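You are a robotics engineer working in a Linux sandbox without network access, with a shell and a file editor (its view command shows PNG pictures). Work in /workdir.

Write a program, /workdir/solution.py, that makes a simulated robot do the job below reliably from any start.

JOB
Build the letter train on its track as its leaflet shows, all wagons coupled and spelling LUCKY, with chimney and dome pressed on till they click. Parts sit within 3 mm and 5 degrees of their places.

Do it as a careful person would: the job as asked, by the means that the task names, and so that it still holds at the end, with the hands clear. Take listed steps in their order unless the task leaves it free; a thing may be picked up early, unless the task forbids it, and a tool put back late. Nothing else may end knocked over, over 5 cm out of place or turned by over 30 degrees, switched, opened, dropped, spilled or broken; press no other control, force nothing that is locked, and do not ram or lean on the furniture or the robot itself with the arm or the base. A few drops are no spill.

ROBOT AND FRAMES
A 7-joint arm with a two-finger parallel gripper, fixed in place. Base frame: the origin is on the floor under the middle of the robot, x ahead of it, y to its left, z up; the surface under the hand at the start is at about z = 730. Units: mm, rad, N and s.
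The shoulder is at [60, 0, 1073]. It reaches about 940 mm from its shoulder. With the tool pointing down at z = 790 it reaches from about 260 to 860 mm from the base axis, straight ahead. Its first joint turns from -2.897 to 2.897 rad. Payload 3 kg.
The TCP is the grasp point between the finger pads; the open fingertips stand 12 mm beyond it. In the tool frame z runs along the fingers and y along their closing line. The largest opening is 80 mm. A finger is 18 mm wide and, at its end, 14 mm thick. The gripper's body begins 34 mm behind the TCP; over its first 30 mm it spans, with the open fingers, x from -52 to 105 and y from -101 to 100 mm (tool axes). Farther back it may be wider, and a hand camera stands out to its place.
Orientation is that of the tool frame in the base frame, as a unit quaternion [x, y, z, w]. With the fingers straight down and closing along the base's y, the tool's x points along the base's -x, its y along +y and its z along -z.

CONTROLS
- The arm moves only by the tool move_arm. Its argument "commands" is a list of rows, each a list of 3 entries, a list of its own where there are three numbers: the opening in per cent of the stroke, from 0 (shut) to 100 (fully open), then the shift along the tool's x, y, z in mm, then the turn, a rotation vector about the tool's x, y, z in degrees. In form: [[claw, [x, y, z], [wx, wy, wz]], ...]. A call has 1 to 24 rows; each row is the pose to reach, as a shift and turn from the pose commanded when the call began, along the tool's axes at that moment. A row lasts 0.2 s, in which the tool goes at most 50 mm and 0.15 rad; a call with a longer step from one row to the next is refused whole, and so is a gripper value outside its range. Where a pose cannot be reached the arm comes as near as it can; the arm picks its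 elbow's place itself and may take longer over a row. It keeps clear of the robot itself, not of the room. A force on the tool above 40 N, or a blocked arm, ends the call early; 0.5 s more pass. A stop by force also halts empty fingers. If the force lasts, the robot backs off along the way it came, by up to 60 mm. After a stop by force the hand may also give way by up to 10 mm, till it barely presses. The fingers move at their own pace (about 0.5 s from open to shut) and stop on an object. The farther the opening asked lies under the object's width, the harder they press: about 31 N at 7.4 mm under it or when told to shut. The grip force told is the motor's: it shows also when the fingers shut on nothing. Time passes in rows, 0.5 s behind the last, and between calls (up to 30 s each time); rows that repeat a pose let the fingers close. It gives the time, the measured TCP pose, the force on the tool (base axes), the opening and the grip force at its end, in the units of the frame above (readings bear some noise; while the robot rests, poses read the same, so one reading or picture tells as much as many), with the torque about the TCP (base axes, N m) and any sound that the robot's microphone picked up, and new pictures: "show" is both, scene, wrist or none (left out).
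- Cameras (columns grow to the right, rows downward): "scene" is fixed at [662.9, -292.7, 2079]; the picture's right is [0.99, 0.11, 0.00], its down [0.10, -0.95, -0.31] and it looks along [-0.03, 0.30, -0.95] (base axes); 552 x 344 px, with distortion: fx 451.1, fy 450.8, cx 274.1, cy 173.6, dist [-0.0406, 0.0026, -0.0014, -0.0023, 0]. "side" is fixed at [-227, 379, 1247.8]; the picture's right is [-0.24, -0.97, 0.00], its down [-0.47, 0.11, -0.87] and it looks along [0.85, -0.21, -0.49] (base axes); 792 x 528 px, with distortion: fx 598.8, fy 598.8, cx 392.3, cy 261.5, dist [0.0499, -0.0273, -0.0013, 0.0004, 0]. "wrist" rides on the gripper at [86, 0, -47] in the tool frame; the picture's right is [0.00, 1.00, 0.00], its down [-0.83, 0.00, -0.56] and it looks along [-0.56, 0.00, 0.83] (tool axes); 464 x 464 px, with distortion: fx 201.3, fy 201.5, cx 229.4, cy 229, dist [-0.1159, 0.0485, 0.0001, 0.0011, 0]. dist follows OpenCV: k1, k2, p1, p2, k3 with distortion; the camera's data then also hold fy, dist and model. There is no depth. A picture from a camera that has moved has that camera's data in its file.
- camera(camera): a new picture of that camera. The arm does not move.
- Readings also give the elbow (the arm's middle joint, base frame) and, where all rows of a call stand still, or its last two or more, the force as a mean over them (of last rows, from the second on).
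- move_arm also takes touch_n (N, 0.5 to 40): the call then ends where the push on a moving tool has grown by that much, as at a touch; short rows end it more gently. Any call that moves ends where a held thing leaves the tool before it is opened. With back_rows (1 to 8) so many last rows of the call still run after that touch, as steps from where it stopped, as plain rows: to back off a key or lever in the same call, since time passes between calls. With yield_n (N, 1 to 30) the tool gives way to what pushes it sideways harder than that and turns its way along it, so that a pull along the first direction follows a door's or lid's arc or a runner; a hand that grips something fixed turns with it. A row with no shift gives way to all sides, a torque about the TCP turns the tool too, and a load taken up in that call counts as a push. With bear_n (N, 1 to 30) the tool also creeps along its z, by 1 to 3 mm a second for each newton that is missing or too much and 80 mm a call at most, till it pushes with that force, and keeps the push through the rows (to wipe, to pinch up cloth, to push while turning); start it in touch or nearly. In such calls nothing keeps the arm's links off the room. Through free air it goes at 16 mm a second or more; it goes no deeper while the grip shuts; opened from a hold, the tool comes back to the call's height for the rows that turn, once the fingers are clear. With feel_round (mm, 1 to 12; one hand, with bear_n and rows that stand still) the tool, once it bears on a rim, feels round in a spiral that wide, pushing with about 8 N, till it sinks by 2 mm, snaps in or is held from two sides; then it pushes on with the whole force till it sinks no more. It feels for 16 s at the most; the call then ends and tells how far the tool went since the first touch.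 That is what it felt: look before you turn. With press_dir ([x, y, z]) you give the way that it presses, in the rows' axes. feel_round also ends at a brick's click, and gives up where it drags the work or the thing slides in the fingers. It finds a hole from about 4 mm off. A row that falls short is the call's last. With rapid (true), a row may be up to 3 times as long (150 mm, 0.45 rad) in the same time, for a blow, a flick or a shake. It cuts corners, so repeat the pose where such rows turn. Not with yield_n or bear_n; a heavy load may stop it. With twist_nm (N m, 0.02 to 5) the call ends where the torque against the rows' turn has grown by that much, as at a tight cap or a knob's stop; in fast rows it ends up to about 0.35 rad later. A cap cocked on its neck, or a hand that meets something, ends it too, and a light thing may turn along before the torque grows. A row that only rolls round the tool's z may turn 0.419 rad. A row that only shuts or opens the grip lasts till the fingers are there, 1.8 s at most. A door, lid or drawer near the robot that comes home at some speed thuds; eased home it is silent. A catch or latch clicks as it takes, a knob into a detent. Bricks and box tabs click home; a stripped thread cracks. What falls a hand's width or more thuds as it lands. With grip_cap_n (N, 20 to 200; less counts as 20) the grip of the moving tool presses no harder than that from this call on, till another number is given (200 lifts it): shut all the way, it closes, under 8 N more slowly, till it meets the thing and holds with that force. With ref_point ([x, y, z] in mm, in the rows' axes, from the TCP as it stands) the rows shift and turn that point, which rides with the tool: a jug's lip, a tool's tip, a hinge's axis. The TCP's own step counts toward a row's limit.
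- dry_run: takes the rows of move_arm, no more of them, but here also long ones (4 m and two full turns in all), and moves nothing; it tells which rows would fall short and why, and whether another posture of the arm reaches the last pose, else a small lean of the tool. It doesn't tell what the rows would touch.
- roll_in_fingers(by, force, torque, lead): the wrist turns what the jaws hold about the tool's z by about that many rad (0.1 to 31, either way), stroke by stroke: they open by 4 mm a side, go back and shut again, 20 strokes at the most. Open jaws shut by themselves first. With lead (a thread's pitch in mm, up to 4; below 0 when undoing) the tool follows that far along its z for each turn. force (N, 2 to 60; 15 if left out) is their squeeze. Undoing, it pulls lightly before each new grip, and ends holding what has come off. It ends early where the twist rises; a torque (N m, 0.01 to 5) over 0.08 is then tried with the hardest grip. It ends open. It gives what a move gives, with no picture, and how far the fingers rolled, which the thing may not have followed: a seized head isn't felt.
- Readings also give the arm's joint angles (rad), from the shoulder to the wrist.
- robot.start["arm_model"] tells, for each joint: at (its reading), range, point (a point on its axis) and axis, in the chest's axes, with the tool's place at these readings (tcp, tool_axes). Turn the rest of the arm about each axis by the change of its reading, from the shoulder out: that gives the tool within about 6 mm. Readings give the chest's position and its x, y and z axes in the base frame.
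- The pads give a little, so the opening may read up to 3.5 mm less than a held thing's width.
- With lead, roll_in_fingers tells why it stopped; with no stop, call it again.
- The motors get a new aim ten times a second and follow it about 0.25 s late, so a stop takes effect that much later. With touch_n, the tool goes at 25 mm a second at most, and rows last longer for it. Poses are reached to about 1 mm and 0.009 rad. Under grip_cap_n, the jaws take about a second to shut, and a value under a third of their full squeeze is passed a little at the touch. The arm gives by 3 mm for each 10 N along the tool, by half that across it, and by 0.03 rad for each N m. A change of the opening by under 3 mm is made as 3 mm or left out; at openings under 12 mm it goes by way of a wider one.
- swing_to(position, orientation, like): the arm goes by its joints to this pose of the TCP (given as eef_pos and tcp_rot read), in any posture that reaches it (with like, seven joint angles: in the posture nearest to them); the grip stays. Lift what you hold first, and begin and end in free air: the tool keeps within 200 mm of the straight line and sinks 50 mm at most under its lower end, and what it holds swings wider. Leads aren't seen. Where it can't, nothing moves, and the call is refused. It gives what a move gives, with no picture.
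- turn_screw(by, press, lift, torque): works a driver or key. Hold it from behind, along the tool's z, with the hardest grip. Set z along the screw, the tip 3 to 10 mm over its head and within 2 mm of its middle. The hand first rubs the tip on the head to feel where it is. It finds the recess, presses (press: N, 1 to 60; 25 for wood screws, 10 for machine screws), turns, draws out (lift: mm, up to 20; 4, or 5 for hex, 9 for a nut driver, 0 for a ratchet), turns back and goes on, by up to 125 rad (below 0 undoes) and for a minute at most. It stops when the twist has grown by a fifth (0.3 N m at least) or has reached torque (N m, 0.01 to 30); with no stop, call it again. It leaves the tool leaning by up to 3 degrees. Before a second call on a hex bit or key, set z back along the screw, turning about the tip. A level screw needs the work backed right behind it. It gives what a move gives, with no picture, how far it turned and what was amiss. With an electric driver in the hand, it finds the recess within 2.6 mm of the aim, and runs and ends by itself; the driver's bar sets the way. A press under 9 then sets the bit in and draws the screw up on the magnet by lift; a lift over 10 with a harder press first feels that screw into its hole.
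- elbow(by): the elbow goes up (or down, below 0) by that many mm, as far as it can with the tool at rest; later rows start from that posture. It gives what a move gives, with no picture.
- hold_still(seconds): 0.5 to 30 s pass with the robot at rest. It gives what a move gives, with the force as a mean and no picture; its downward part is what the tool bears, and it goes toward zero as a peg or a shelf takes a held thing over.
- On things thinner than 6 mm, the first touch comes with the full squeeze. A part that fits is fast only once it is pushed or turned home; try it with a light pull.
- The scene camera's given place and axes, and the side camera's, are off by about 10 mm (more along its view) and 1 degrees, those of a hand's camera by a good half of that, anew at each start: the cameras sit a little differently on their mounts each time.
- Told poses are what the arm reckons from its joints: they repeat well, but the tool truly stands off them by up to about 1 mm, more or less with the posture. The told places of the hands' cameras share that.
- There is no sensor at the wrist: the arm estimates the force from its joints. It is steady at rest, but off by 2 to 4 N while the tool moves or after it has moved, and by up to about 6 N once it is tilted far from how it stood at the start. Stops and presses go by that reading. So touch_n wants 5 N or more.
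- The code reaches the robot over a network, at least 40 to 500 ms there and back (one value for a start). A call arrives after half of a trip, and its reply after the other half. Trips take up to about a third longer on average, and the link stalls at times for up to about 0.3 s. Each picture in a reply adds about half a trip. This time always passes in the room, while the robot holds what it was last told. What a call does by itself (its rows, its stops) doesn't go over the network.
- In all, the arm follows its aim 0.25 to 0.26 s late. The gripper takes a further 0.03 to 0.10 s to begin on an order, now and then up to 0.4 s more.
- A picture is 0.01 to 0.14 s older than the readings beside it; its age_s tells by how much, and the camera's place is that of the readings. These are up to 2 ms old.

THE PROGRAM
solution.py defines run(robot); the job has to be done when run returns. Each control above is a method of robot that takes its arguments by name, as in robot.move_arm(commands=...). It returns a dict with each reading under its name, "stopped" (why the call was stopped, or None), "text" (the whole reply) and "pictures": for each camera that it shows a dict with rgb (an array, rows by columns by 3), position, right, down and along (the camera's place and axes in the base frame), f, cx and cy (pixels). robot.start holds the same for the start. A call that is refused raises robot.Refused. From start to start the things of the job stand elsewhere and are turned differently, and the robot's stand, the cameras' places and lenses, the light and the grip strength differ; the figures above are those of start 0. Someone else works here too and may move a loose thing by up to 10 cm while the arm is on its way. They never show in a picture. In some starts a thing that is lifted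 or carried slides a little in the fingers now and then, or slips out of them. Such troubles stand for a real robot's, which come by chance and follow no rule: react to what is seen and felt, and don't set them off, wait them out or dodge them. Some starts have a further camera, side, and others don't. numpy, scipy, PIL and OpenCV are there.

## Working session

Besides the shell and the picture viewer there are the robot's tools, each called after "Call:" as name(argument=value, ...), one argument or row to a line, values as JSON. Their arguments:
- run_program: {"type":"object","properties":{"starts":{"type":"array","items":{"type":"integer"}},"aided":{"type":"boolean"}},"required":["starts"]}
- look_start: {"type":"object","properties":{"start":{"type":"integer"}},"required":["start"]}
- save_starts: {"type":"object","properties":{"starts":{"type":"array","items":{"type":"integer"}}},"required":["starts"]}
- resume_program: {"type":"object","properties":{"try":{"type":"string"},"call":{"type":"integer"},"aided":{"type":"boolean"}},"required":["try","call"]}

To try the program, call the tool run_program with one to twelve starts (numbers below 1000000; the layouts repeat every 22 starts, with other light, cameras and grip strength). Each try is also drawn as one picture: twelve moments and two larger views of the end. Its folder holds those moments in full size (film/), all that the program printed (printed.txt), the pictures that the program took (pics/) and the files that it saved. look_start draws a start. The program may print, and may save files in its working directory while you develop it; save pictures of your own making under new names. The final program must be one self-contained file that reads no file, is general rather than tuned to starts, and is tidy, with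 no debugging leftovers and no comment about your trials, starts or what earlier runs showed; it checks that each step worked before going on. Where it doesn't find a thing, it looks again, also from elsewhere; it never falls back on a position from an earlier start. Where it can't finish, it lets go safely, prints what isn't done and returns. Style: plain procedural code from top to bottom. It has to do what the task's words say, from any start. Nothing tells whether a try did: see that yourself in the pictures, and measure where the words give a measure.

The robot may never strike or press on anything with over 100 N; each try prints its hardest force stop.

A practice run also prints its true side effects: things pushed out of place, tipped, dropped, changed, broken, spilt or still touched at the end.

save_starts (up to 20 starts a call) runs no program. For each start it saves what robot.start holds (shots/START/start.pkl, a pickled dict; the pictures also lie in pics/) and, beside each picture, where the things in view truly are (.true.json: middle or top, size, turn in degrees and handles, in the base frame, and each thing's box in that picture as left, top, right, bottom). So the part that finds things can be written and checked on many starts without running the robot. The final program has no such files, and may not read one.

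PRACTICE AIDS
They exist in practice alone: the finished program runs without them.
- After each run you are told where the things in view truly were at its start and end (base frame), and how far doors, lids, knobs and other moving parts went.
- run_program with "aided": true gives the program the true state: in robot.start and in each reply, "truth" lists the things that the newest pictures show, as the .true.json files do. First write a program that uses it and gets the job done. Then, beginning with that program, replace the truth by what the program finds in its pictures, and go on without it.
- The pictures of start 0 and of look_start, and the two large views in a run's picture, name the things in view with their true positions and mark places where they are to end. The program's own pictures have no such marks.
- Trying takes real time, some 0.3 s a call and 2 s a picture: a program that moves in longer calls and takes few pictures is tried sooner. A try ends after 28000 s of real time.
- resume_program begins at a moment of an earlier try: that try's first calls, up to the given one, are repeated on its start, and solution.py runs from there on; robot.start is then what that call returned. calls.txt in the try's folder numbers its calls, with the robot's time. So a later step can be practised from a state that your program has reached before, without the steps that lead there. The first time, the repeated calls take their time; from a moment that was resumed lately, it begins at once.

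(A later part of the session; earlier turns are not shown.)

```bash
cd /workdir && wc -l src/* && cat build.sh && cat dev/q12.py && cat dev/st.py
```

```text
    89 src/a_head.py
   238 src/b_models.py
    38 src/c1_camera.py
   122 src/c2_colour.py
    93 src/c3_edges.py
   192 src/c4_find.py
   274 src/d_arm.py
   224 src/e_look.py
   292 src/f_plan.py
   236 src/g_work.py
   149 src/h_track.py
   203 src/i_job.py
  2150 total
#!/bin/sh
cd /workdir; cat src/*.py > solution.py
for f in "$@"; do cat $f >> solution.py; done
python -c "compile(open('/workdir/solution.py').read(),'s','exec')"
from st import *
for run,call in (('024_start122',351),('024_start118',491),('023_start110',330)):
    cell,steps=load(run);ch=named(cell,'chimney')[0]
    for p in steps[:10]: p.pose=home_of(p)
    for p in steps[10:]: p.pose=None
    p=plan_press(cell,ch);a=inverse(home_of(ch))@p.tool
    print(a.round(2),p.opening,p.joints,apply(a,[(0,25,12),(0,39,12),(0,-25,12),(0,-39,12)]))
from common import *
import glob
def load(run,call=10**9):
    d='/workdir/runs/'+run;s=int(run.split('start')[1])%22
    c=pickle.load(open(d+'/cell.pkl','rb'));sh=[x for x in pickle.load(open(d+'/shots.pkl','rb')) if x['call']<=call][-1]
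    st=pickle.load(open(f'/workdir/shots/{s}/start.pkl','rb'))
    cell=Bag(things=[Bag(name=n,model=M[n],pose=p,seated=False,last_seen=None,doubtful=False,latched=False,seat=None) for n,p in sh['things']],held=None,table=TABLE,arm=make_arm(st),hand=make_hand(),bench=c['bench'],shunned=[],models=M,clicked=False,lens=c['lens'],mount=sh['mount'],white=c['white'],opening=80);note(cell,st)
    cell.tool=sh['tool'];cell.joints=solve_joints(cell.arm,cell.tool[None])[0][0]
    tr=cell.things[0]
    W=named(cell,'wagon');on=[w for w in W if w.pose is not None and abs(apply(inverse(tr.pose),w.pose[:3,3])[1])<5]
    on.sort(key=lambda w:apply(inverse(tr.pose),w.pose[:3,3])[0]);P=[w.pose for w in on]+[w.pose for w in W if not any(w is o for o in on)]
    steps=list_steps(cell)
    for w,p in zip(steps[1:6],P): w.pose=p
    for p in steps:
        p.seated=p.pose is not None and (p.seat.base.seat is None or p.seat.base.seated) and gap(p.pose,home_of(p))[0]<6
    return cell,steps
```

```bash
cd /workdir && sed -i 's/load(run);/load(run,call);/' dev/q12.py && ./build.sh dev/z_dev.py && cd dev && python q12.py; cd .. && cat src/g_work.py
```

```text
[[ 0.    1.    0.03 32.67]
 [ 1.    0.    0.    0.  ]
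 [-0.    0.03 -1.   41.86]
 [ 0.    0.    0.    1.  ]] 50.0 [ 0.93  0.57 -0.    1.86 -0.04  0.72 -3.  ] [[57.98  0.   30.52]
 [71.98  0.   30.88]
 [ 8.    0.   29.21]
 [-6.    0.   28.84]]
[[-0.    1.    0.03 32.67]
 [ 1.    0.   -0.    0.  ]
 [-0.    0.03 -1.   41.86]
 [ 0.    0.    0.    1.  ]] 50.0 [ 1.16  1.16  0.    0.77  0.02  1.22 -0.47] [[57.98  0.   30.52]
 [71.98  0.   30.88]
 [ 8.   -0.   29.21]
 [-6.   -0.   28.84]]
[[ 0.   -1.    0.03 32.67]
 [-1.    0.   -0.    0.  ]
 [-0.   -0.03 -1.   41.86]
 [ 0.    0.    0.    1.  ]] 50.0 [ 0.71  0.52 -0.    1.93 -0.04  0.69 -0.06] [[ 8.    0.   29.21]
 [-6.    0.   28.84]
 [57.98 -0.   30.52]
 [71.98 -0.   30.88]]
# ---------------------------------------------------------------- picking and placing

def standoff(model, grip):
    """How far the tool must draw back from a grip till the fingertips are clear of the part."""
    return 24 - apply(inverse(grip), model.corners)[:, 2].min()


def see_in_hand(cell, view):
    """Finds how the held part sits between the fingers; False if the picture doesn't show it there.

    One picture tells little along its line of sight, so the part is taken to be as gripped unless it has clearly slid.
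    """
    part, lever = cell.held, adjoint(cell.gripped)
    firm, loose = (lever.T @ stiffness(*errors) @ lever for errors in (((.8, .8, .8), (1, 1.5, 1)), ((4, .8, 4), (3, 12, 3))))
    sight = unit(part.model.middle - apply(inverse(cell.gripped) @ cell.lens, np.zeros(3)))
    depth = np.r_[sight, np.cross(part.model.middle, sight)] / .08
    part.pose = cell.tool @ cell.gripped
    fits = [refit(cell, part, [view], firm + np.outer(depth, depth)), refit(cell, part, [view], loose, (10, 8, 6, 4, 3, 2, 2))]
    if None in fits or max(fit.edges for fit in fits) < .55:
        model, others = part.model, placed(cell, part)
        evidence = gather_evidence([view], model, others, middle_of(part))
        x, z, pitch = grid(np.arange(-12, 13, 3), np.arange(-6, 19, 3), np.arange(-60, 61, 10)).T
        poses = cell.tool @ frame(np.c_[x, 0 * x, z], turn(Y, pitch)) @ cell.gripped
        for pose in distinct(model, poses[np.argsort(-rate(model, poses, evidence))[:100]], 6):
            fits.append(judge(model, refine(model, pose, [view], others, loose), [view], others, evidence))
    fit = max(filter(None, fits), key=lambda fit: fit.merit + 20 * fit.edges * (fit is fits[0]), default=None)
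    if is_sound(fit):
        cell.in_hand = inverse(cell.tool) @ fit.pose
        cell.gripped = cell.gripped if fit is fits[0] else cell.in_hand
    part.pose = cell.tool @ cell.in_hand
    return is_sound(fit)


def grasp(cell, part, plan):
    """Grips a part as planned. False if that didn't work."""
    grip, tool = plan.grip.poses[0], plan.pick.tools
    back = frame(-Z * standoff(part.model, grip))
    set_opening(cell, float(plan.pick.openings))
    if not travel(cell, tool @ back, plan.pick.joints):
        cell.shunned.append(tool)
        return False
    before = part.pose
    if not update(cell, part, [take_view(cell)], stiffness(1, 1)) or gap(before, part.pose)[0] > 5:
        return False
    tool = part.pose @ inverse(before) @ tool
    settle(cell, tool @ back, -back[:3, 3], .5, -tool[:3, 2])
    arrived = glide(cell, tool, 4, touch_n=8)
    if arrived:
        for opening in np.arange(cell.opening, max(plan.grip.widths[0], 12), -4) if plan.pick.twists else ():
            set_opening(cell, float(opening))
        set_opening(cell, 0)
    if not arrived or abs(cell.width - plan.grip.widths[0]) > (2.5 if plan.pick.twists else 5):
        cell.shunned.append(tool)
        set_opening(cell, float(plan.pick.openings))
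        glide(cell, tool @ back, 10)
        return False
    cell.in_hand = inverse(cell.tool) @ tool @ inverse(grip)
    cell.in_hand[1, 3] = inverse(grip)[1, 3]
    cell.held, cell.gripped = part, cell.in_hand
    return True


def let_go(cell, opening):
    """Opens the fingers and draws them back from the part."""
    back = standoff(cell.held.model, inverse(cell.in_hand))
    cell.held = None
    set_opening(cell, float(opening))
    glide(cell, cell.tool @ frame(-Z * back), 8)


def ring_miss(pose, ahead):
    """The way from the ring of a wagon in that pose to the pin of the vehicle ahead, in the wagon's frame."""
    return (apply(inverse(pose) @ ahead.pose, (ahead.model.high[0] - 4.8, 0, 0)) + 37 * X) * (1, 1, 0)


def aim_at(place):
    """The pose that a part is to take; a wagon's ring has to meet the pin of the vehicle ahead."""
    pose, ahead = place.base.pose @ place.offset, place.asked.ahead
    miss = ring_miss(pose, ahead) if ahead else np.zeros(3)
    return pose @ frame(miss - np.clip(miss, (-.5, -.2, 0), (.5, .2, 0)))


def lower_onto(cell, place):
    """Carries the held part over its place, lines it up by sight and lowers it. True once it is down.

    Where it lands on a rim, it is raised and tried a little to one side.
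    """
    part, ahead = cell.held, place.asked.ahead
    if not travel(cell, shifted(aim_at(place) @ inverse(cell.in_hand), Z * (place.entry + 14)), place.joints):
        return False
    across = unit(cell.tool[:3, 1] * (1, 1, 0))
    for along, aside in ((0, 0), (0, 0), (1.4, 0), (-1.4, 0), (0, 1.2), (0, -1.2), (2.8, 0), (-2.8, 0)):
        view, before = take_view(cell), cell.in_hand
        if not see_in_hand(cell, view) or gap(before, cell.in_hand)[0] > 4 or gap(before, cell.in_hand)[1] > 8:
            return False
        for guide in filter(None, (place.base, ahead)):
            fit = refit(cell, guide, [view], hold_of(guide))
            guide.pose = fit.pose if is_sound(fit) else guide.pose
            if is_belied(fit) and guide.model.paint != BOARD:
                cell.upset = True
                return False
        goal = aim_at(place)
        tool = shifted(goal, along * np.cross(Z, across) + aside * across) @ inverse(cell.in_hand)
        settle(cell, shifted(tool, Z * (place.entry + 3)), cell.in_hand[:3, 3], .3)
        glide(cell, shifted(tool, Z * -.6), 1.5, touch_n=7)
        if cell.held is not part:
            return False
        if part.pose[2, 3] - goal[2, 3] < (2 if place.entry else 4):
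            return True
        glide(cell, shifted(tool, Z * (place.entry + 10)), 5)
        if cell.held is not part:
            return False
    return False


def draw_up(cell):
    """Rolls the vehicle that the held part is, or is plugged into, to its own place along the track."""
    part, start, home = cell.held, cell.held.pose, home_of(cell.held)
    along, vehicle = home[:3, 0], vehicle_of(part)
    for _ in range(5):
        miss = (home - part.pose)[:3, 3] @ along
        if abs(miss) > .7:
            glide(cell, shifted(cell.tool, np.clip(miss, -1.5, 1.5) * along + .2 * Z), 1, touch_n=7)
        if cell.held is None:
            return
    for other in [vehicle] + riders_of(cell, vehicle):
        if other is not part:
            other.pose = shifted(other.pose, along * ((part.pose - start)[:3, 3] @ along))


def set_down_anywhere(cell):
    """Lowers the held part onto the nearest roomy spot of a board, just as it is held, and lets go."""
    part = cell.held
    spots = np.vstack([apply(board.pose, grid(np.arange(-110, 111, 20), (-45, -15, 15), [BOARD_TOP]))
                       for board in placed(cell) if board.model.paint == BOARD])
    crowding = sum(map_heights(cell, part.model.radius + margin)[map_cells(spots)] - spots[:, 2] for margin in (6, 16, 30))
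    tools = shifted(cell.tool, spots - middle_of(part))
    tools[:, 2, 3] += 20 - headroom(map_heights(cell, 5), tools, carried_points(cell))
    joints, strain = solve_joints(cell.arm, tools)
    costs = strain + crowding / 5 + length(spots - middle_of(part)) / 200
    if np.isfinite(costs.min()):
        travel(cell, tools[costs.argmin()], joints[costs.argmin()])
    if cell.held:
        room = headroom(map_heights(cell, 2), cell.tool[None], carried_points(cell))[0]
        glide(cell, shifted(cell.tool, -Z * max(room + 1, 0)), 2, touch_n=6)
    if cell.held:
        let_go(cell, min(cell.width + 14, 80))


def move_part(cell, part, plan, maps):
    """Carries out a plan's first move. Gives the place at which the part was set down, or None."""
    if not grasp(cell, part, plan):
        return None
    glide(cell, shifted(cell.tool, Z * 25), 5)
    grip = plan.grip
    for _ in range(3):
        if cell.held is None or not see_in_hand(cell, take_view(cell)):
            break
        distance, angle = gap(inverse(cell.in_hand), grip.poses[0])
        if distance > 2 or angle > 5:
            grip = some(grip, [0])
            grip.poses, grip.widths = inverse(cell.in_hand)[None], np.array([cell.width])
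            grip.openings = np.minimum(grip.openings + max(cell.width - plan.grip.widths[0], 0), 80)
        place = None if cell.upset else choose_place(cell, part, plan, grip, maps)
        if place is None:
            parkings = parking_places(cell, part)
            place = choose_place(cell, part, Bag(places=parkings, remaining=[-p.entry / 4 for p in parkings]), grip, maps)
        if place is None:
            break
        if lower_onto(cell, place):
            if place.asked is part.seat and not part.model.round:
                draw_up(cell)
            if cell.held:
                let_go(cell, grip.openings[0])
            return place.asked
    if cell.held:
        set_down_anywhere(cell)


def put_aside(cell, part, keep_off=None):
    """Puts a part out of the way, on one of the boards."""
    for _ in range(3):
        if (part.pose is not None or look_for(cell, part)) and examine(cell, part):
            maps = map_room(cell, [part])
            plan = plan_move(cell, part, None, maps, keep_off)
            if plan and move_part(cell, part, plan, maps):
                examine(cell, part, True)
                return


def plan_press(cell, part):
    """How the fingertips are set on a part to press it down its peg, or None.

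    Where the hand has to lean, the tips' low edge goes over the peg: a push on the rim would jam the part.
    The chimney stands ahead of the wheels, so its click can toss the engine's rear. It is therefore pressed
    with one finger, while the other hovers just over the roof.
    """
    bearing, lean, spin = grid(np.arange(0, 360, 15), (0, 8, 16, 24, 36), (0, 180)).T
    rotations, guards = turn(Z, bearing) @ turn(Y, 180 - lean) @ turn(Z, spin), 0 * lean
    if part.name == "chimney":
        aside, side = grid(np.arange(-36, 37, 4), (1, -1)).T
        guarding = home_of(part)[:3, :3] @ turn(Y, -1.5) @ turn(X, aside) @ turn(Y, 180) @ turn(Z, 90 * side)
        rotations, guards, lean = np.vstack([rotations, guarding]), np.r_[guards, side], np.r_[lean, np.abs(aside)]
    openings = 50 * np.abs(guards)
    tips = 12 * Z - 6.5 * np.sign(rotations[:, 2, :1].round(2)) * X - 33 * guards[:, None] * Y
    tools = frame(apply(part.pose, part.model.high * Z), rotations) @ frame(-tips)
    joints, strain = solve_joints(cell.arm, tools)
    costs = strain + lean / 6 + .1 * length(joints - cell.joints) + 2 * failures_near(cell, tools) - 5 * np.abs(guards)
    costs[hand_room(cell, map_heights(cell, 4, [part]), tools, openings) < 4 - 3 * np.abs(guards)] = np.inf
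    if np.isfinite(costs.min()):
        return some(Bag(tool=tools, tip=tips, opening=openings, joints=joints), costs.argmin())


def press_home(cell, part):
    """Presses a part down its peg, till it clicks or the push is as hard as it may be."""
    press = plan_press(cell, part)
    if press is None:
        return
    tool = press.tool
    set_opening(cell, float(press.opening))
    if not travel(cell, shifted(tool, Z * 25), press.joints):
        return
    settle(cell, shifted(tool, Z * 7), press.tip, .5)
    idle = np.array(cell.reply["contact_force"])
    glide(cell, shifted(tool, Z * -7), 2, touch_n=5)
    for _ in range(20):
        push = cell.reply["contact_force"] - idle
        if cell.clicked or cell.reply["stopped"] and push[2] > 20 or push[2] > 34 or cell.tool[2, 3] < tool[2, 3] - 8:
            break
        glide(cell, shifted(cell.tool, push * (.25, .25, 0) - 2.5 * Z), 4)
    if not cell.clicked:
        cell.shunned.append(tool)
    for _ in range(2):
        glide(cell, shifted(tool, Z * 25), 8)
```

```bash
cd /workdir && cat src/i_job.py; cat dev/z_dev.py
```

```text
# ---------------------------------------------------------------- the job

def roll_of(vehicle):
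    """How far a vehicle stands behind its place on the track."""
    return apply(inverse(home_of(vehicle)), vehicle.pose[:3, 3])[0]


def sits(part, distance, degrees):
    """Whether a part is that near its seat, and coupled. A vehicle may have rolled a little, as it is trued up later."""
    seat = part.seat
    relative = inverse(seat.base.pose @ seat.offset) @ part.pose
    if vehicle_of(part) is part:
        relative[0, 3] -= np.clip(roll_of(part), -5, 5)
    angle = gap(relative @ part.model.twins, np.eye(4))[1].min()
    if part.model.round:
        angle = np.degrees(np.arccos(min(relative[2, 2], 1))) / 3
    coupled = not seat.ahead or length(ring_miss(part.pose, seat.ahead)) < distance + 3
    return length(relative[:3, 3]) < distance and angle < degrees and coupled


def take_easiest(cell, wagon):
    """The wagons are alike: lets this one stand for the loose one that is easiest to bring to its seat."""
    def cost(other):
        pick, onward = direct_costs(cell, other, wagon.seat, map_room(cell, [other]))
        return min((pick.costs + other.model.grips.costs + onward).min(), 30 - 10 * np.isfinite(pick.costs).any())

    loose = [other for other in named(cell, "wagon") if other.pose is not None and not other.seated]
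    easiest = min(loose, key=cost, default=wagon)
    (wagon.pose, wagon.last_seen), (easiest.pose, easiest.last_seen) = (easiest.pose, easiest.last_seen), (wagon.pose, wagon.last_seen)


def fit_part(cell, part):
    """Brings a part to its seat and makes sure that it sits. False if many tries fail, or what it sits on has moved."""
    seat, place, presses, stuck = part.seat, None, 0, 0
    cell.upset, cell.clicked = False, part.latched
    if part.name == "wagon" and (part.pose is None or not sits(part, 20, 180)):
        take_easiest(cell, part)
    for _ in range(14):
        if cell.upset or stuck == 4 or part.pose is None and not look_for(cell, part):
            break
        views = examine(cell, part, place is seat)
        if not views:
            continue
        if sits(part, 20, 180):
            if seat.base.seat:
                follow_vehicle(cell, vehicle_of(part), views)
            update(cell, seat.base, views, hold_of(seat.base))
        part.latched = part.model.round and cell.clicked and sits(part, 5.5, 180)
        if sits(part, 2.2, 3.5) and part.latched == part.model.round:
            part.seated = True
            break
        if part.model.round and sits(part, 5.5, 4) and presses < 3:
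            press_home(cell, part)
            presses += 1
        elif not part.latched:
            maps = map_room(cell, [part])
            plan = plan_move(cell, part, seat, maps)
            others = blockers(cell, part, plan) if plan is None or plan.cost > 22 else []
            for other in others:
                put_aside(cell, other, middle_of(part))
            if plan and not others:
                cell.clicked, presses = False, 0
                place = move_part(cell, part, plan, maps)
            else:
                stuck += 1
    return part.seated


def still_sits(cell, part, views):
    """Whether a seated part is still on its seat; where the views leave a doubt, close pictures decide."""
    for closer in (False, True, True):
        views = inspect(cell, middle_of(part), 105 + part.model.radius, 3) if closer else views
        if vehicle_of(part) is part:
            follow_vehicle(cell, part, views)
        fit = refit(cell, part, views)
        if is_sound(fit):
            part.pose = fit.pose
            if sits(part, 2.7, 4.5):
                return True
    return fit is None or fit.edges > .25 and not is_sound(fit) and not is_belied(fit)


def review(cell, track, steps):
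    """Looks the train over. What no longer sits is marked, and what rests on it or hangs behind it is taken off."""
    find_track(cell, track)
    views = [view for x in (-180, -40, 80, 190) for view in inspect(cell, apply(track.pose, (x, 0, 60)), 180, 2)]
    resting = []
    for part in steps:
        if part.seated and not all(other.seated for other in (part.seat.base, part.seat.ahead) if other and other.seat):
            part.seated = False
            resting.append(part)
        elif part.seated:
            part.seated = still_sits(cell, part, views)
    if any(part.latched for part in resting):
        return False
    for part in reversed(resting):
        put_aside(cell, part)
    return True


def true_up(cell, vehicles):
    """Where the train has rolled from its place, draws it back by one of its letters. False if there is no need or no way.

    The play in each coupling lets the other vehicles follow only to within 0.7 mm of their neighbours.
    """
    errors = np.abs([roll_of(vehicle) for vehicle in vehicles])
    numbers = np.arange(len(vehicles))
    left = np.minimum(errors, .5 + .7 * np.abs(numbers - numbers[:, None])).max(1)
    for number in sorted(numbers[1:], key=lambda number: (left[number], -errors[number])):
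        letter = riders_of(cell, vehicles[number])[0]
        if errors.max() > 1.6 and errors[number] > .8:
            plan = plan_move(cell, letter, letter.seat, map_room(cell, [letter]))
            if plan and not plan.pick.twists and grasp(cell, letter, plan):
                draw_up(cell)
                if cell.held:
                    let_go(cell, plan.grip.openings[0])
                return True
    return False


def complete(cell, track, steps):
    """Fits the parts that don't sit yet and looks the train over, for as long as that brings it on. True if it is whole."""
    reached = []
    while reached.count(max(reached, default=0)) < 2 and len(reached) < 6:
        for part in steps:
            if not part.seated and not fit_part(cell, part):
                break
        fit_to_go_on = review(cell, track, steps)
        for _ in range(3):
            if not all(part.seated for part in steps) or not true_up(cell, steps[:6]):
                break
            fit_to_go_on = review(cell, track, steps)
        reached.append(sum(part.seated for part in steps))
        if not fit_to_go_on or reached[-1] == len(steps):
            break
    return reached[-1] == len(steps)


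def build(cell, steps):
    """Goes through the steps, with the track drawn within reach for as long as it takes."""
    track = named(cell, "track")[0]
    home = track.pose
    move_track(cell, track, home @ frame(needed_shift(cell, track)))
    whole = complete(cell, track, steps)
    if gap(home, track.pose)[0] > 45:
        move_track(cell, track, home)
        if whole:
            complete(cell, track, steps)
    for vehicle in steps[:6]:
        vehicle.seated = vehicle.seated and abs(roll_of(vehicle)) < 3
    if gap(home, track.pose)[0] > 49:
        print("Not done: the track is not back in its place.")


def list_steps(cell):
    """The parts in the leaflet's order. Each is given its seat: what it sits on, where, and how far it is lowered in."""
    def one(name):
        return named(cell, name)[0]

    def step(part, base, x, z, entry, ahead=None):
        part.seat = make_place(base, frame((x, 0, z)), entry, ahead, proud=3.5 * part.model.round)
        return part

    track, chassis, boiler = one("track"), one("chassis"), one("boiler")
    wagons = sorted(named(cell, "wagon"),
                    key=lambda wagon: 999 if wagon.pose is None else apply(inverse(track.pose), middle_of(wagon))[0])
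    return [step(chassis, track, -180.7, 17.9, 4),
            *(step(wagon, track, -83.7 + 74 * number, 17.9, 8, ahead)
              for number, (ahead, wagon) in enumerate(zip([chassis] + wagons, wagons))),
            step(boiler, chassis, -20, 27.7, 10), step(one("cab"), chassis, 31, 27.7, 10),
            step(one("roof"), one("cab"), 0, 51.7, 8),
            step(one("chimney"), boiler, -18.2, 37.5, 5), step(one("dome"), boiler, 10.7, 37.5, 5),
            *(step(one(name), wagon, 0, 27.7, 10) for name, wagon in zip("LUCKY", wagons))]


def set_up(robot):
    models = make_models()
    names = ["track", "engine board", "letter board", "leaflet", "chassis", "cab", "L", "boiler", "K",
             *["wagon"] * 5, "Y", "C", "dome", "U", "roof", "chimney"]
    things = [Bag(name=name, model=models[name], pose=None, last_seen=None, doubtful=False,
                  seat=None, seated=False, latched=False) for name in names]
    cell = Bag(robot=robot, arm=make_arm(robot.start), hand=make_hand(), models=models, things=things, table=TABLE,
               held=None, in_hand=None, gripped=None, opening=80, shunned=[], upset=False, clicked=False,
               mount=np.eye(4), white=np.zeros(2))
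    note(cell, robot.start)
    cell.lens = inverse(cell.tool) @ make_view(robot.start["pictures"]["wrist"]).told
    return cell


def run(robot):
    cell = set_up(robot)
    try:
        if survey(cell):
            build(cell, list_steps(cell))
        else:
            print("The track, the boards or the leaflet could not be found.")
    except robot.Refused as refusal:
        print("The robot refused a move:", refusal)
        if cell.held:
            set_down_anywhere(cell)
    glide(cell, shifted(cell.tool, Z * max(TABLE + 230 - cell.tool[2, 3], 1)))
    undone = [part.name for part in parts_of(cell) if not part.seated]
    print("Not done: " + ", ".join(undone) if undone else "The train is built.")


# ================================================================ development logging
import time as _time, pickle as _pickle, traceback as _tb
_LOG = open('log.txt', 'w', buffering=1); _D = Bag(depth=0, pics=0, calls=0, cell=None, shots=[], t0=_time.time())
np.set_printoptions(suppress=True, linewidth=200, precision=2)
def _log(*a): print('  ' * _D.depth + ' '.join(str(x) for x in a), file=_LOG)
def _fit(f): return 'None' if f is None else f'm{f.merit:.0f} p{f.paint:.2f} s{f.shown:.2f} e{f.edges:.2f}'
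def _d(a, b):
    u = untwist(inverse(a) @ b); return f'{u[:3].round(2)} {np.degrees(u[3:]).round(1)}'
class _Robot:
    def __init__(s, r): s.r = r; s.start = r.start; s.Refused = r.Refused
    def __getattr__(s, name):
        def call(**k):
            _D.calls += 1; r = getattr(s.r, name)(**k)
            if name == 'camera': _D.pics += 1; return r
            extra = [l for l in r['text'].split('\n') if l and not l.startswith(('t:','eef_pos','tcp_rot','contact_force','ft_torque','width','finger_force','joint','elbow','chest','mean force','stopped','joints allow','stops so far','truth'))]
            f = np.array(r['contact_force'])
            if r['stopped'] or extra or 'touch_n' in k or name != 'move_arm' or length(f) > 6:
                _log(f"#{_D.calls} t{r['t']:.0f} {name} z{r['eef_pos'][2]} F{f} w{r['width']}", (r['stopped'] or '')[:60], ' | '.join(extra)[:200])
            return r
        return call
def _save(cell):
    _pickle.dump(dict(things=[(t.name, t.pose) for t in cell.things], mount=cell.mount, white=cell.white, bench=cell.bench, lens=cell.lens), open('cell.pkl', 'wb'))
def _wrap(name, before=None, after=None, indent=True):
    f = globals()[name]
    def g(*a, **k):
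        memo = before(*a, **k) if before else None
        _D.depth += indent
        try: r = f(*a, **k)
        finally: _D.depth -= indent
        if after: after(r, memo, *a, **k)
        return r
    globals()[name] = g
def _shot(r, m, cell):
    _D.shots.append(dict(n=_D.pics, call=_D.calls, told=r.told, width=r.width, mount=cell.mount, tool=cell.tool, held=cell.held and cell.held.name,
        things=[(getattr(t, 'name', None), t.pose) for t in cell.things]))
_wrap('take_view', None, _shot, 0)
_wrap('refit', lambda c, t, *a: t.pose, lambda r, m, c, t, v, *a: None if _D.quiet else _log('refit', t.name, f'pic{_D.pics}x{len(v)}', _fit(r), '' if r is None else _d(m, r.pose)), 0)
_D.quiet = False
_wrap('take_stock', lambda *a: setattr(_D, 'quiet', True), lambda *a: setattr(_D, 'quiet', False), 0)
_wrap('lose', lambda t: _log('LOSE', t.name), None, 0)
_wrap('search', None, lambda r, m, c, t, *a: _log('search', t.name, _fit(r), '' if r is None else (apply(r.pose, t.model.middle).round(), r.pose[2, :3].round(2))), 0)
_wrap('examine', lambda c, p, *a: _log('examine', p.name, f'#{_D.calls}') or p.pose, lambda r, m, c, p, *a: _log(' ->', bool(r), *((middle_of(p).round(1), 'up', p.pose[2, :3].round(2), _d(m, p.pose)) if r else ())))
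_lean = lambda t: int(np.degrees(np.arccos(np.clip(-t[2, 2], -1, 1))))
_wrap('plan_move', lambda *a: _time.time(), lambda r, m, c, p, *a: _log('plan', p.name, None if r is None else f'cost {r.cost:.1f} y{r.grip.poses[0,:3,1].round()} z{r.grip.poses[0,:3,2].round(2)} at{r.grip.poses[0,:3,3].round(1)} w{r.grip.widths[0]:.1f} o{r.pick.openings:.0f} tw{r.pick.twists:.0f} lean {_lean(r.pick.tools)} q{r.pick.joints} places {len(r.places)}', f'{_time.time()-m:.1f}s'), 0)
_wrap('choose_place', None, lambda r, m, c, p, plan, g, *a: _log('place', None if r is None else f'{r.base.name} {r.offset[:3,3].round()} up{r.offset[2,:3].round(1)} lean {_lean(r.base.pose@r.offset@g.poses[0])} q{r.joints}'), 0)
_wrap('grasp', lambda c, p, *a: _log('pick', f'#{_D.calls}'), lambda r, m, c, p, plan: _log(' ->', r, 'width', c.width, 'for', plan.grip.widths[0].round(1)))
_wrap('see_in_hand', lambda c, v: c.in_hand, lambda r, m, c, v: _log('in hand', r, _d(inverse(m), inverse(c.in_hand))))
_wrap('lower_onto', lambda c, p: _log('lower', f'#{_D.calls}'), lambda r, m, c, p: _log(' ->', r, _d(aim_at(p), c.held.pose) if c.held else 'empty'))
_wrap('settle', lambda *a: _D.calls, lambda r, m, c, g, p, w, *a: _log(f'settle {_D.calls-m}', (apply(c.tool, p) - apply(g, p)).round(2), gap(c.tool, g)[1].round(2)), 0)
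_wrap('travel', None, lambda r, m, c, g, q: None if r and np.abs(c.joints - q).max() < .8 else _log('travel', r, np.round(gap(c.tool, g), 1), 'q', q, 'now', c.joints), 0)
_wrap('fit_part', lambda c, p: _log(f"== {p.name} #{_D.calls} t{c.reply['t']:.0f} real {_time.time()-_D.t0:.0f}"), lambda r, m, c, p: (_log('== done ' + _d(p.seat.base.pose @ p.seat.offset, p.pose) if r else '== FAILED'), _truth(c, 0)))
_wrap('follow_vehicle', lambda c, v, w: (v.pose, _time.time()), lambda r, m, c, v, w: _log(f'rolled {v.name} by {(inverse(m[0]) @ v.pose)[0, 3]:.1f} to {roll_of(v):.1f} {_time.time()-m[1]:.1f}s'), 0)
_wrap('draw_up', lambda c: (c.held, c.held.pose), lambda r, m, c: m[0].pose is not None and _log('drawn', *[(inverse(home_of(m[0])) @ p)[0, 3].round(1) for p in (m[1], m[0].pose)]), 0)
_NAMES = {'display track':'track','engine chassis':'chassis','engine boiler':'boiler','engine cab':'cab','cab roof':'roof','train wagon':'wagon','red letter':'L','orange letter':'U','yellow letter':'C','green letter':'K','purple letter':'Y','engine chimney':'chimney'}
def _truth(c, full):
    if 'truth' not in _D.robot.start: return
    T = []
    for cam in ('scene', 'side') if full else ('scene',):
        try: t = _D.robot.r.camera(camera=cam)['truth']; _D.calls += 1
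        except Exception: continue
        T += [x for x in (t['things'] if isinstance(t, dict) else t) if x['centre'] not in [y['centre'] for y in T]]
    tr = named(c, 'track')[0]; pose = tr.pose.copy(); out = []
    for t in T:
        if t['name'] == 'display track': e = apply(inverse(pose), t['centre']) - tr.model.middle * Z; pose = pose @ frame(e * (1, 1, 0)); out.append(f'track est {-e[:2].round(1)}')
    for p in parts_of(c):
        if p.seated and (full or vehicle_of(p) is p):
            home = pose @ inverse(tr.pose) @ home_of(p); near = [t for t in T if _NAMES.get(t['name']) == p.name and length(t['centre'] - apply(home, p.model.middle)) < 30]
            if near:
                e = apply(inverse(home), near[0]['centre']) - p.model.middle
                out.append(f"{p.name} {e.round(1)} t{near[0]['tilt']}" if full else f'{e[0]:.1f}({roll_of(p):.1f})')
    _log('TRUE' if full else 'true', ' | '.join(out))
_wrap('survey', None, lambda r, m, c: (_log('mount', _d(np.eye(4), c.mount), 'white', c.white, [(t.name, _d(c.bench, t.pose)) for t in c.things[:4] if t.pose is not None]), r and _save(c)))
for _n in ('press_home', 'set_down_anywhere', 'look_for', 'let_go', 'put_aside', 'review', 'move_track', 'push_track', 'drag_end', 'find_track', 'true_up'):
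    _wrap(_n, (lambda n: lambda *a: _log(n, f'#{_D.calls}'))(_n), lambda r, *a: r is not None and _log(' ->', r))
_wrap('blockers', None, lambda r, *a: _log('blockers', [t.name for t in r]), 0)
_wrap('needed_shift', None, lambda r, *a: _log('needed shift', r), 0)
_wrap('find_track', lambda c, t: t.pose, lambda r, m, c, t: _log('track moved', _d(m, t.pose), 'at', _d(c.bench, t.pose)), 0)
_wrap('push_track', lambda c, t, s: _log('shift', s), None, 0)
_wrap('drag_end', lambda c, t, e, b: _log('drag', e, round(b, 1)), None, 0)
_wrap('review', None, lambda r, m, c, t, steps: (_log('REVIEW', ' | '.join(f'{p.name} {"" if p.seated else "NO "}' + ('' if p.pose is None or p.seat.base.pose is None else str(untwist(inverse(p.seat.base.pose @ p.seat.offset) @ p.pose)[:3].round(1))) for p in steps)), _truth(c, 0)), 0)
_wrap('set_up', None, lambda r, *a: setattr(_D, 'cell', r), 0)
_run = run
def run(robot):
    _D.robot = _Robot(robot)
    try: _run(_D.robot); _truth(_D.cell, 1)
    except Exception:
        _log(_tb.format_exc()); print(_tb.format_exc()[-400:])
    _pickle.dump(_D.shots, open('shots.pkl', 'wb'))
    _log(f"END t{_D.cell.reply['t']:.0f} real {_time.time()-_D.t0:.0f} cpu {_time.process_time():.0f} rss {__import__('resource').getrusage(0).ru_maxrss>>10}")

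def _restore(robot, folder, call):
    st = _pickle.load(open(folder + '/cell.pkl', 'rb')); sh = [x for x in _pickle.load(open(folder + '/shots.pkl', 'rb')) if x['call'] <= call + 1][-1]
    if 'wrist' not in robot.start['pictures']: robot.start['pictures'] = robot.camera(camera='wrist')['pictures']
    cell = set_up(robot); cell.mount, cell.white, cell.bench = sh['mount'], st['white'], st['bench']; cell.opening = 80
    for t, (n, p) in zip(cell.things, sh['things']): t.pose = p
    return cell
```

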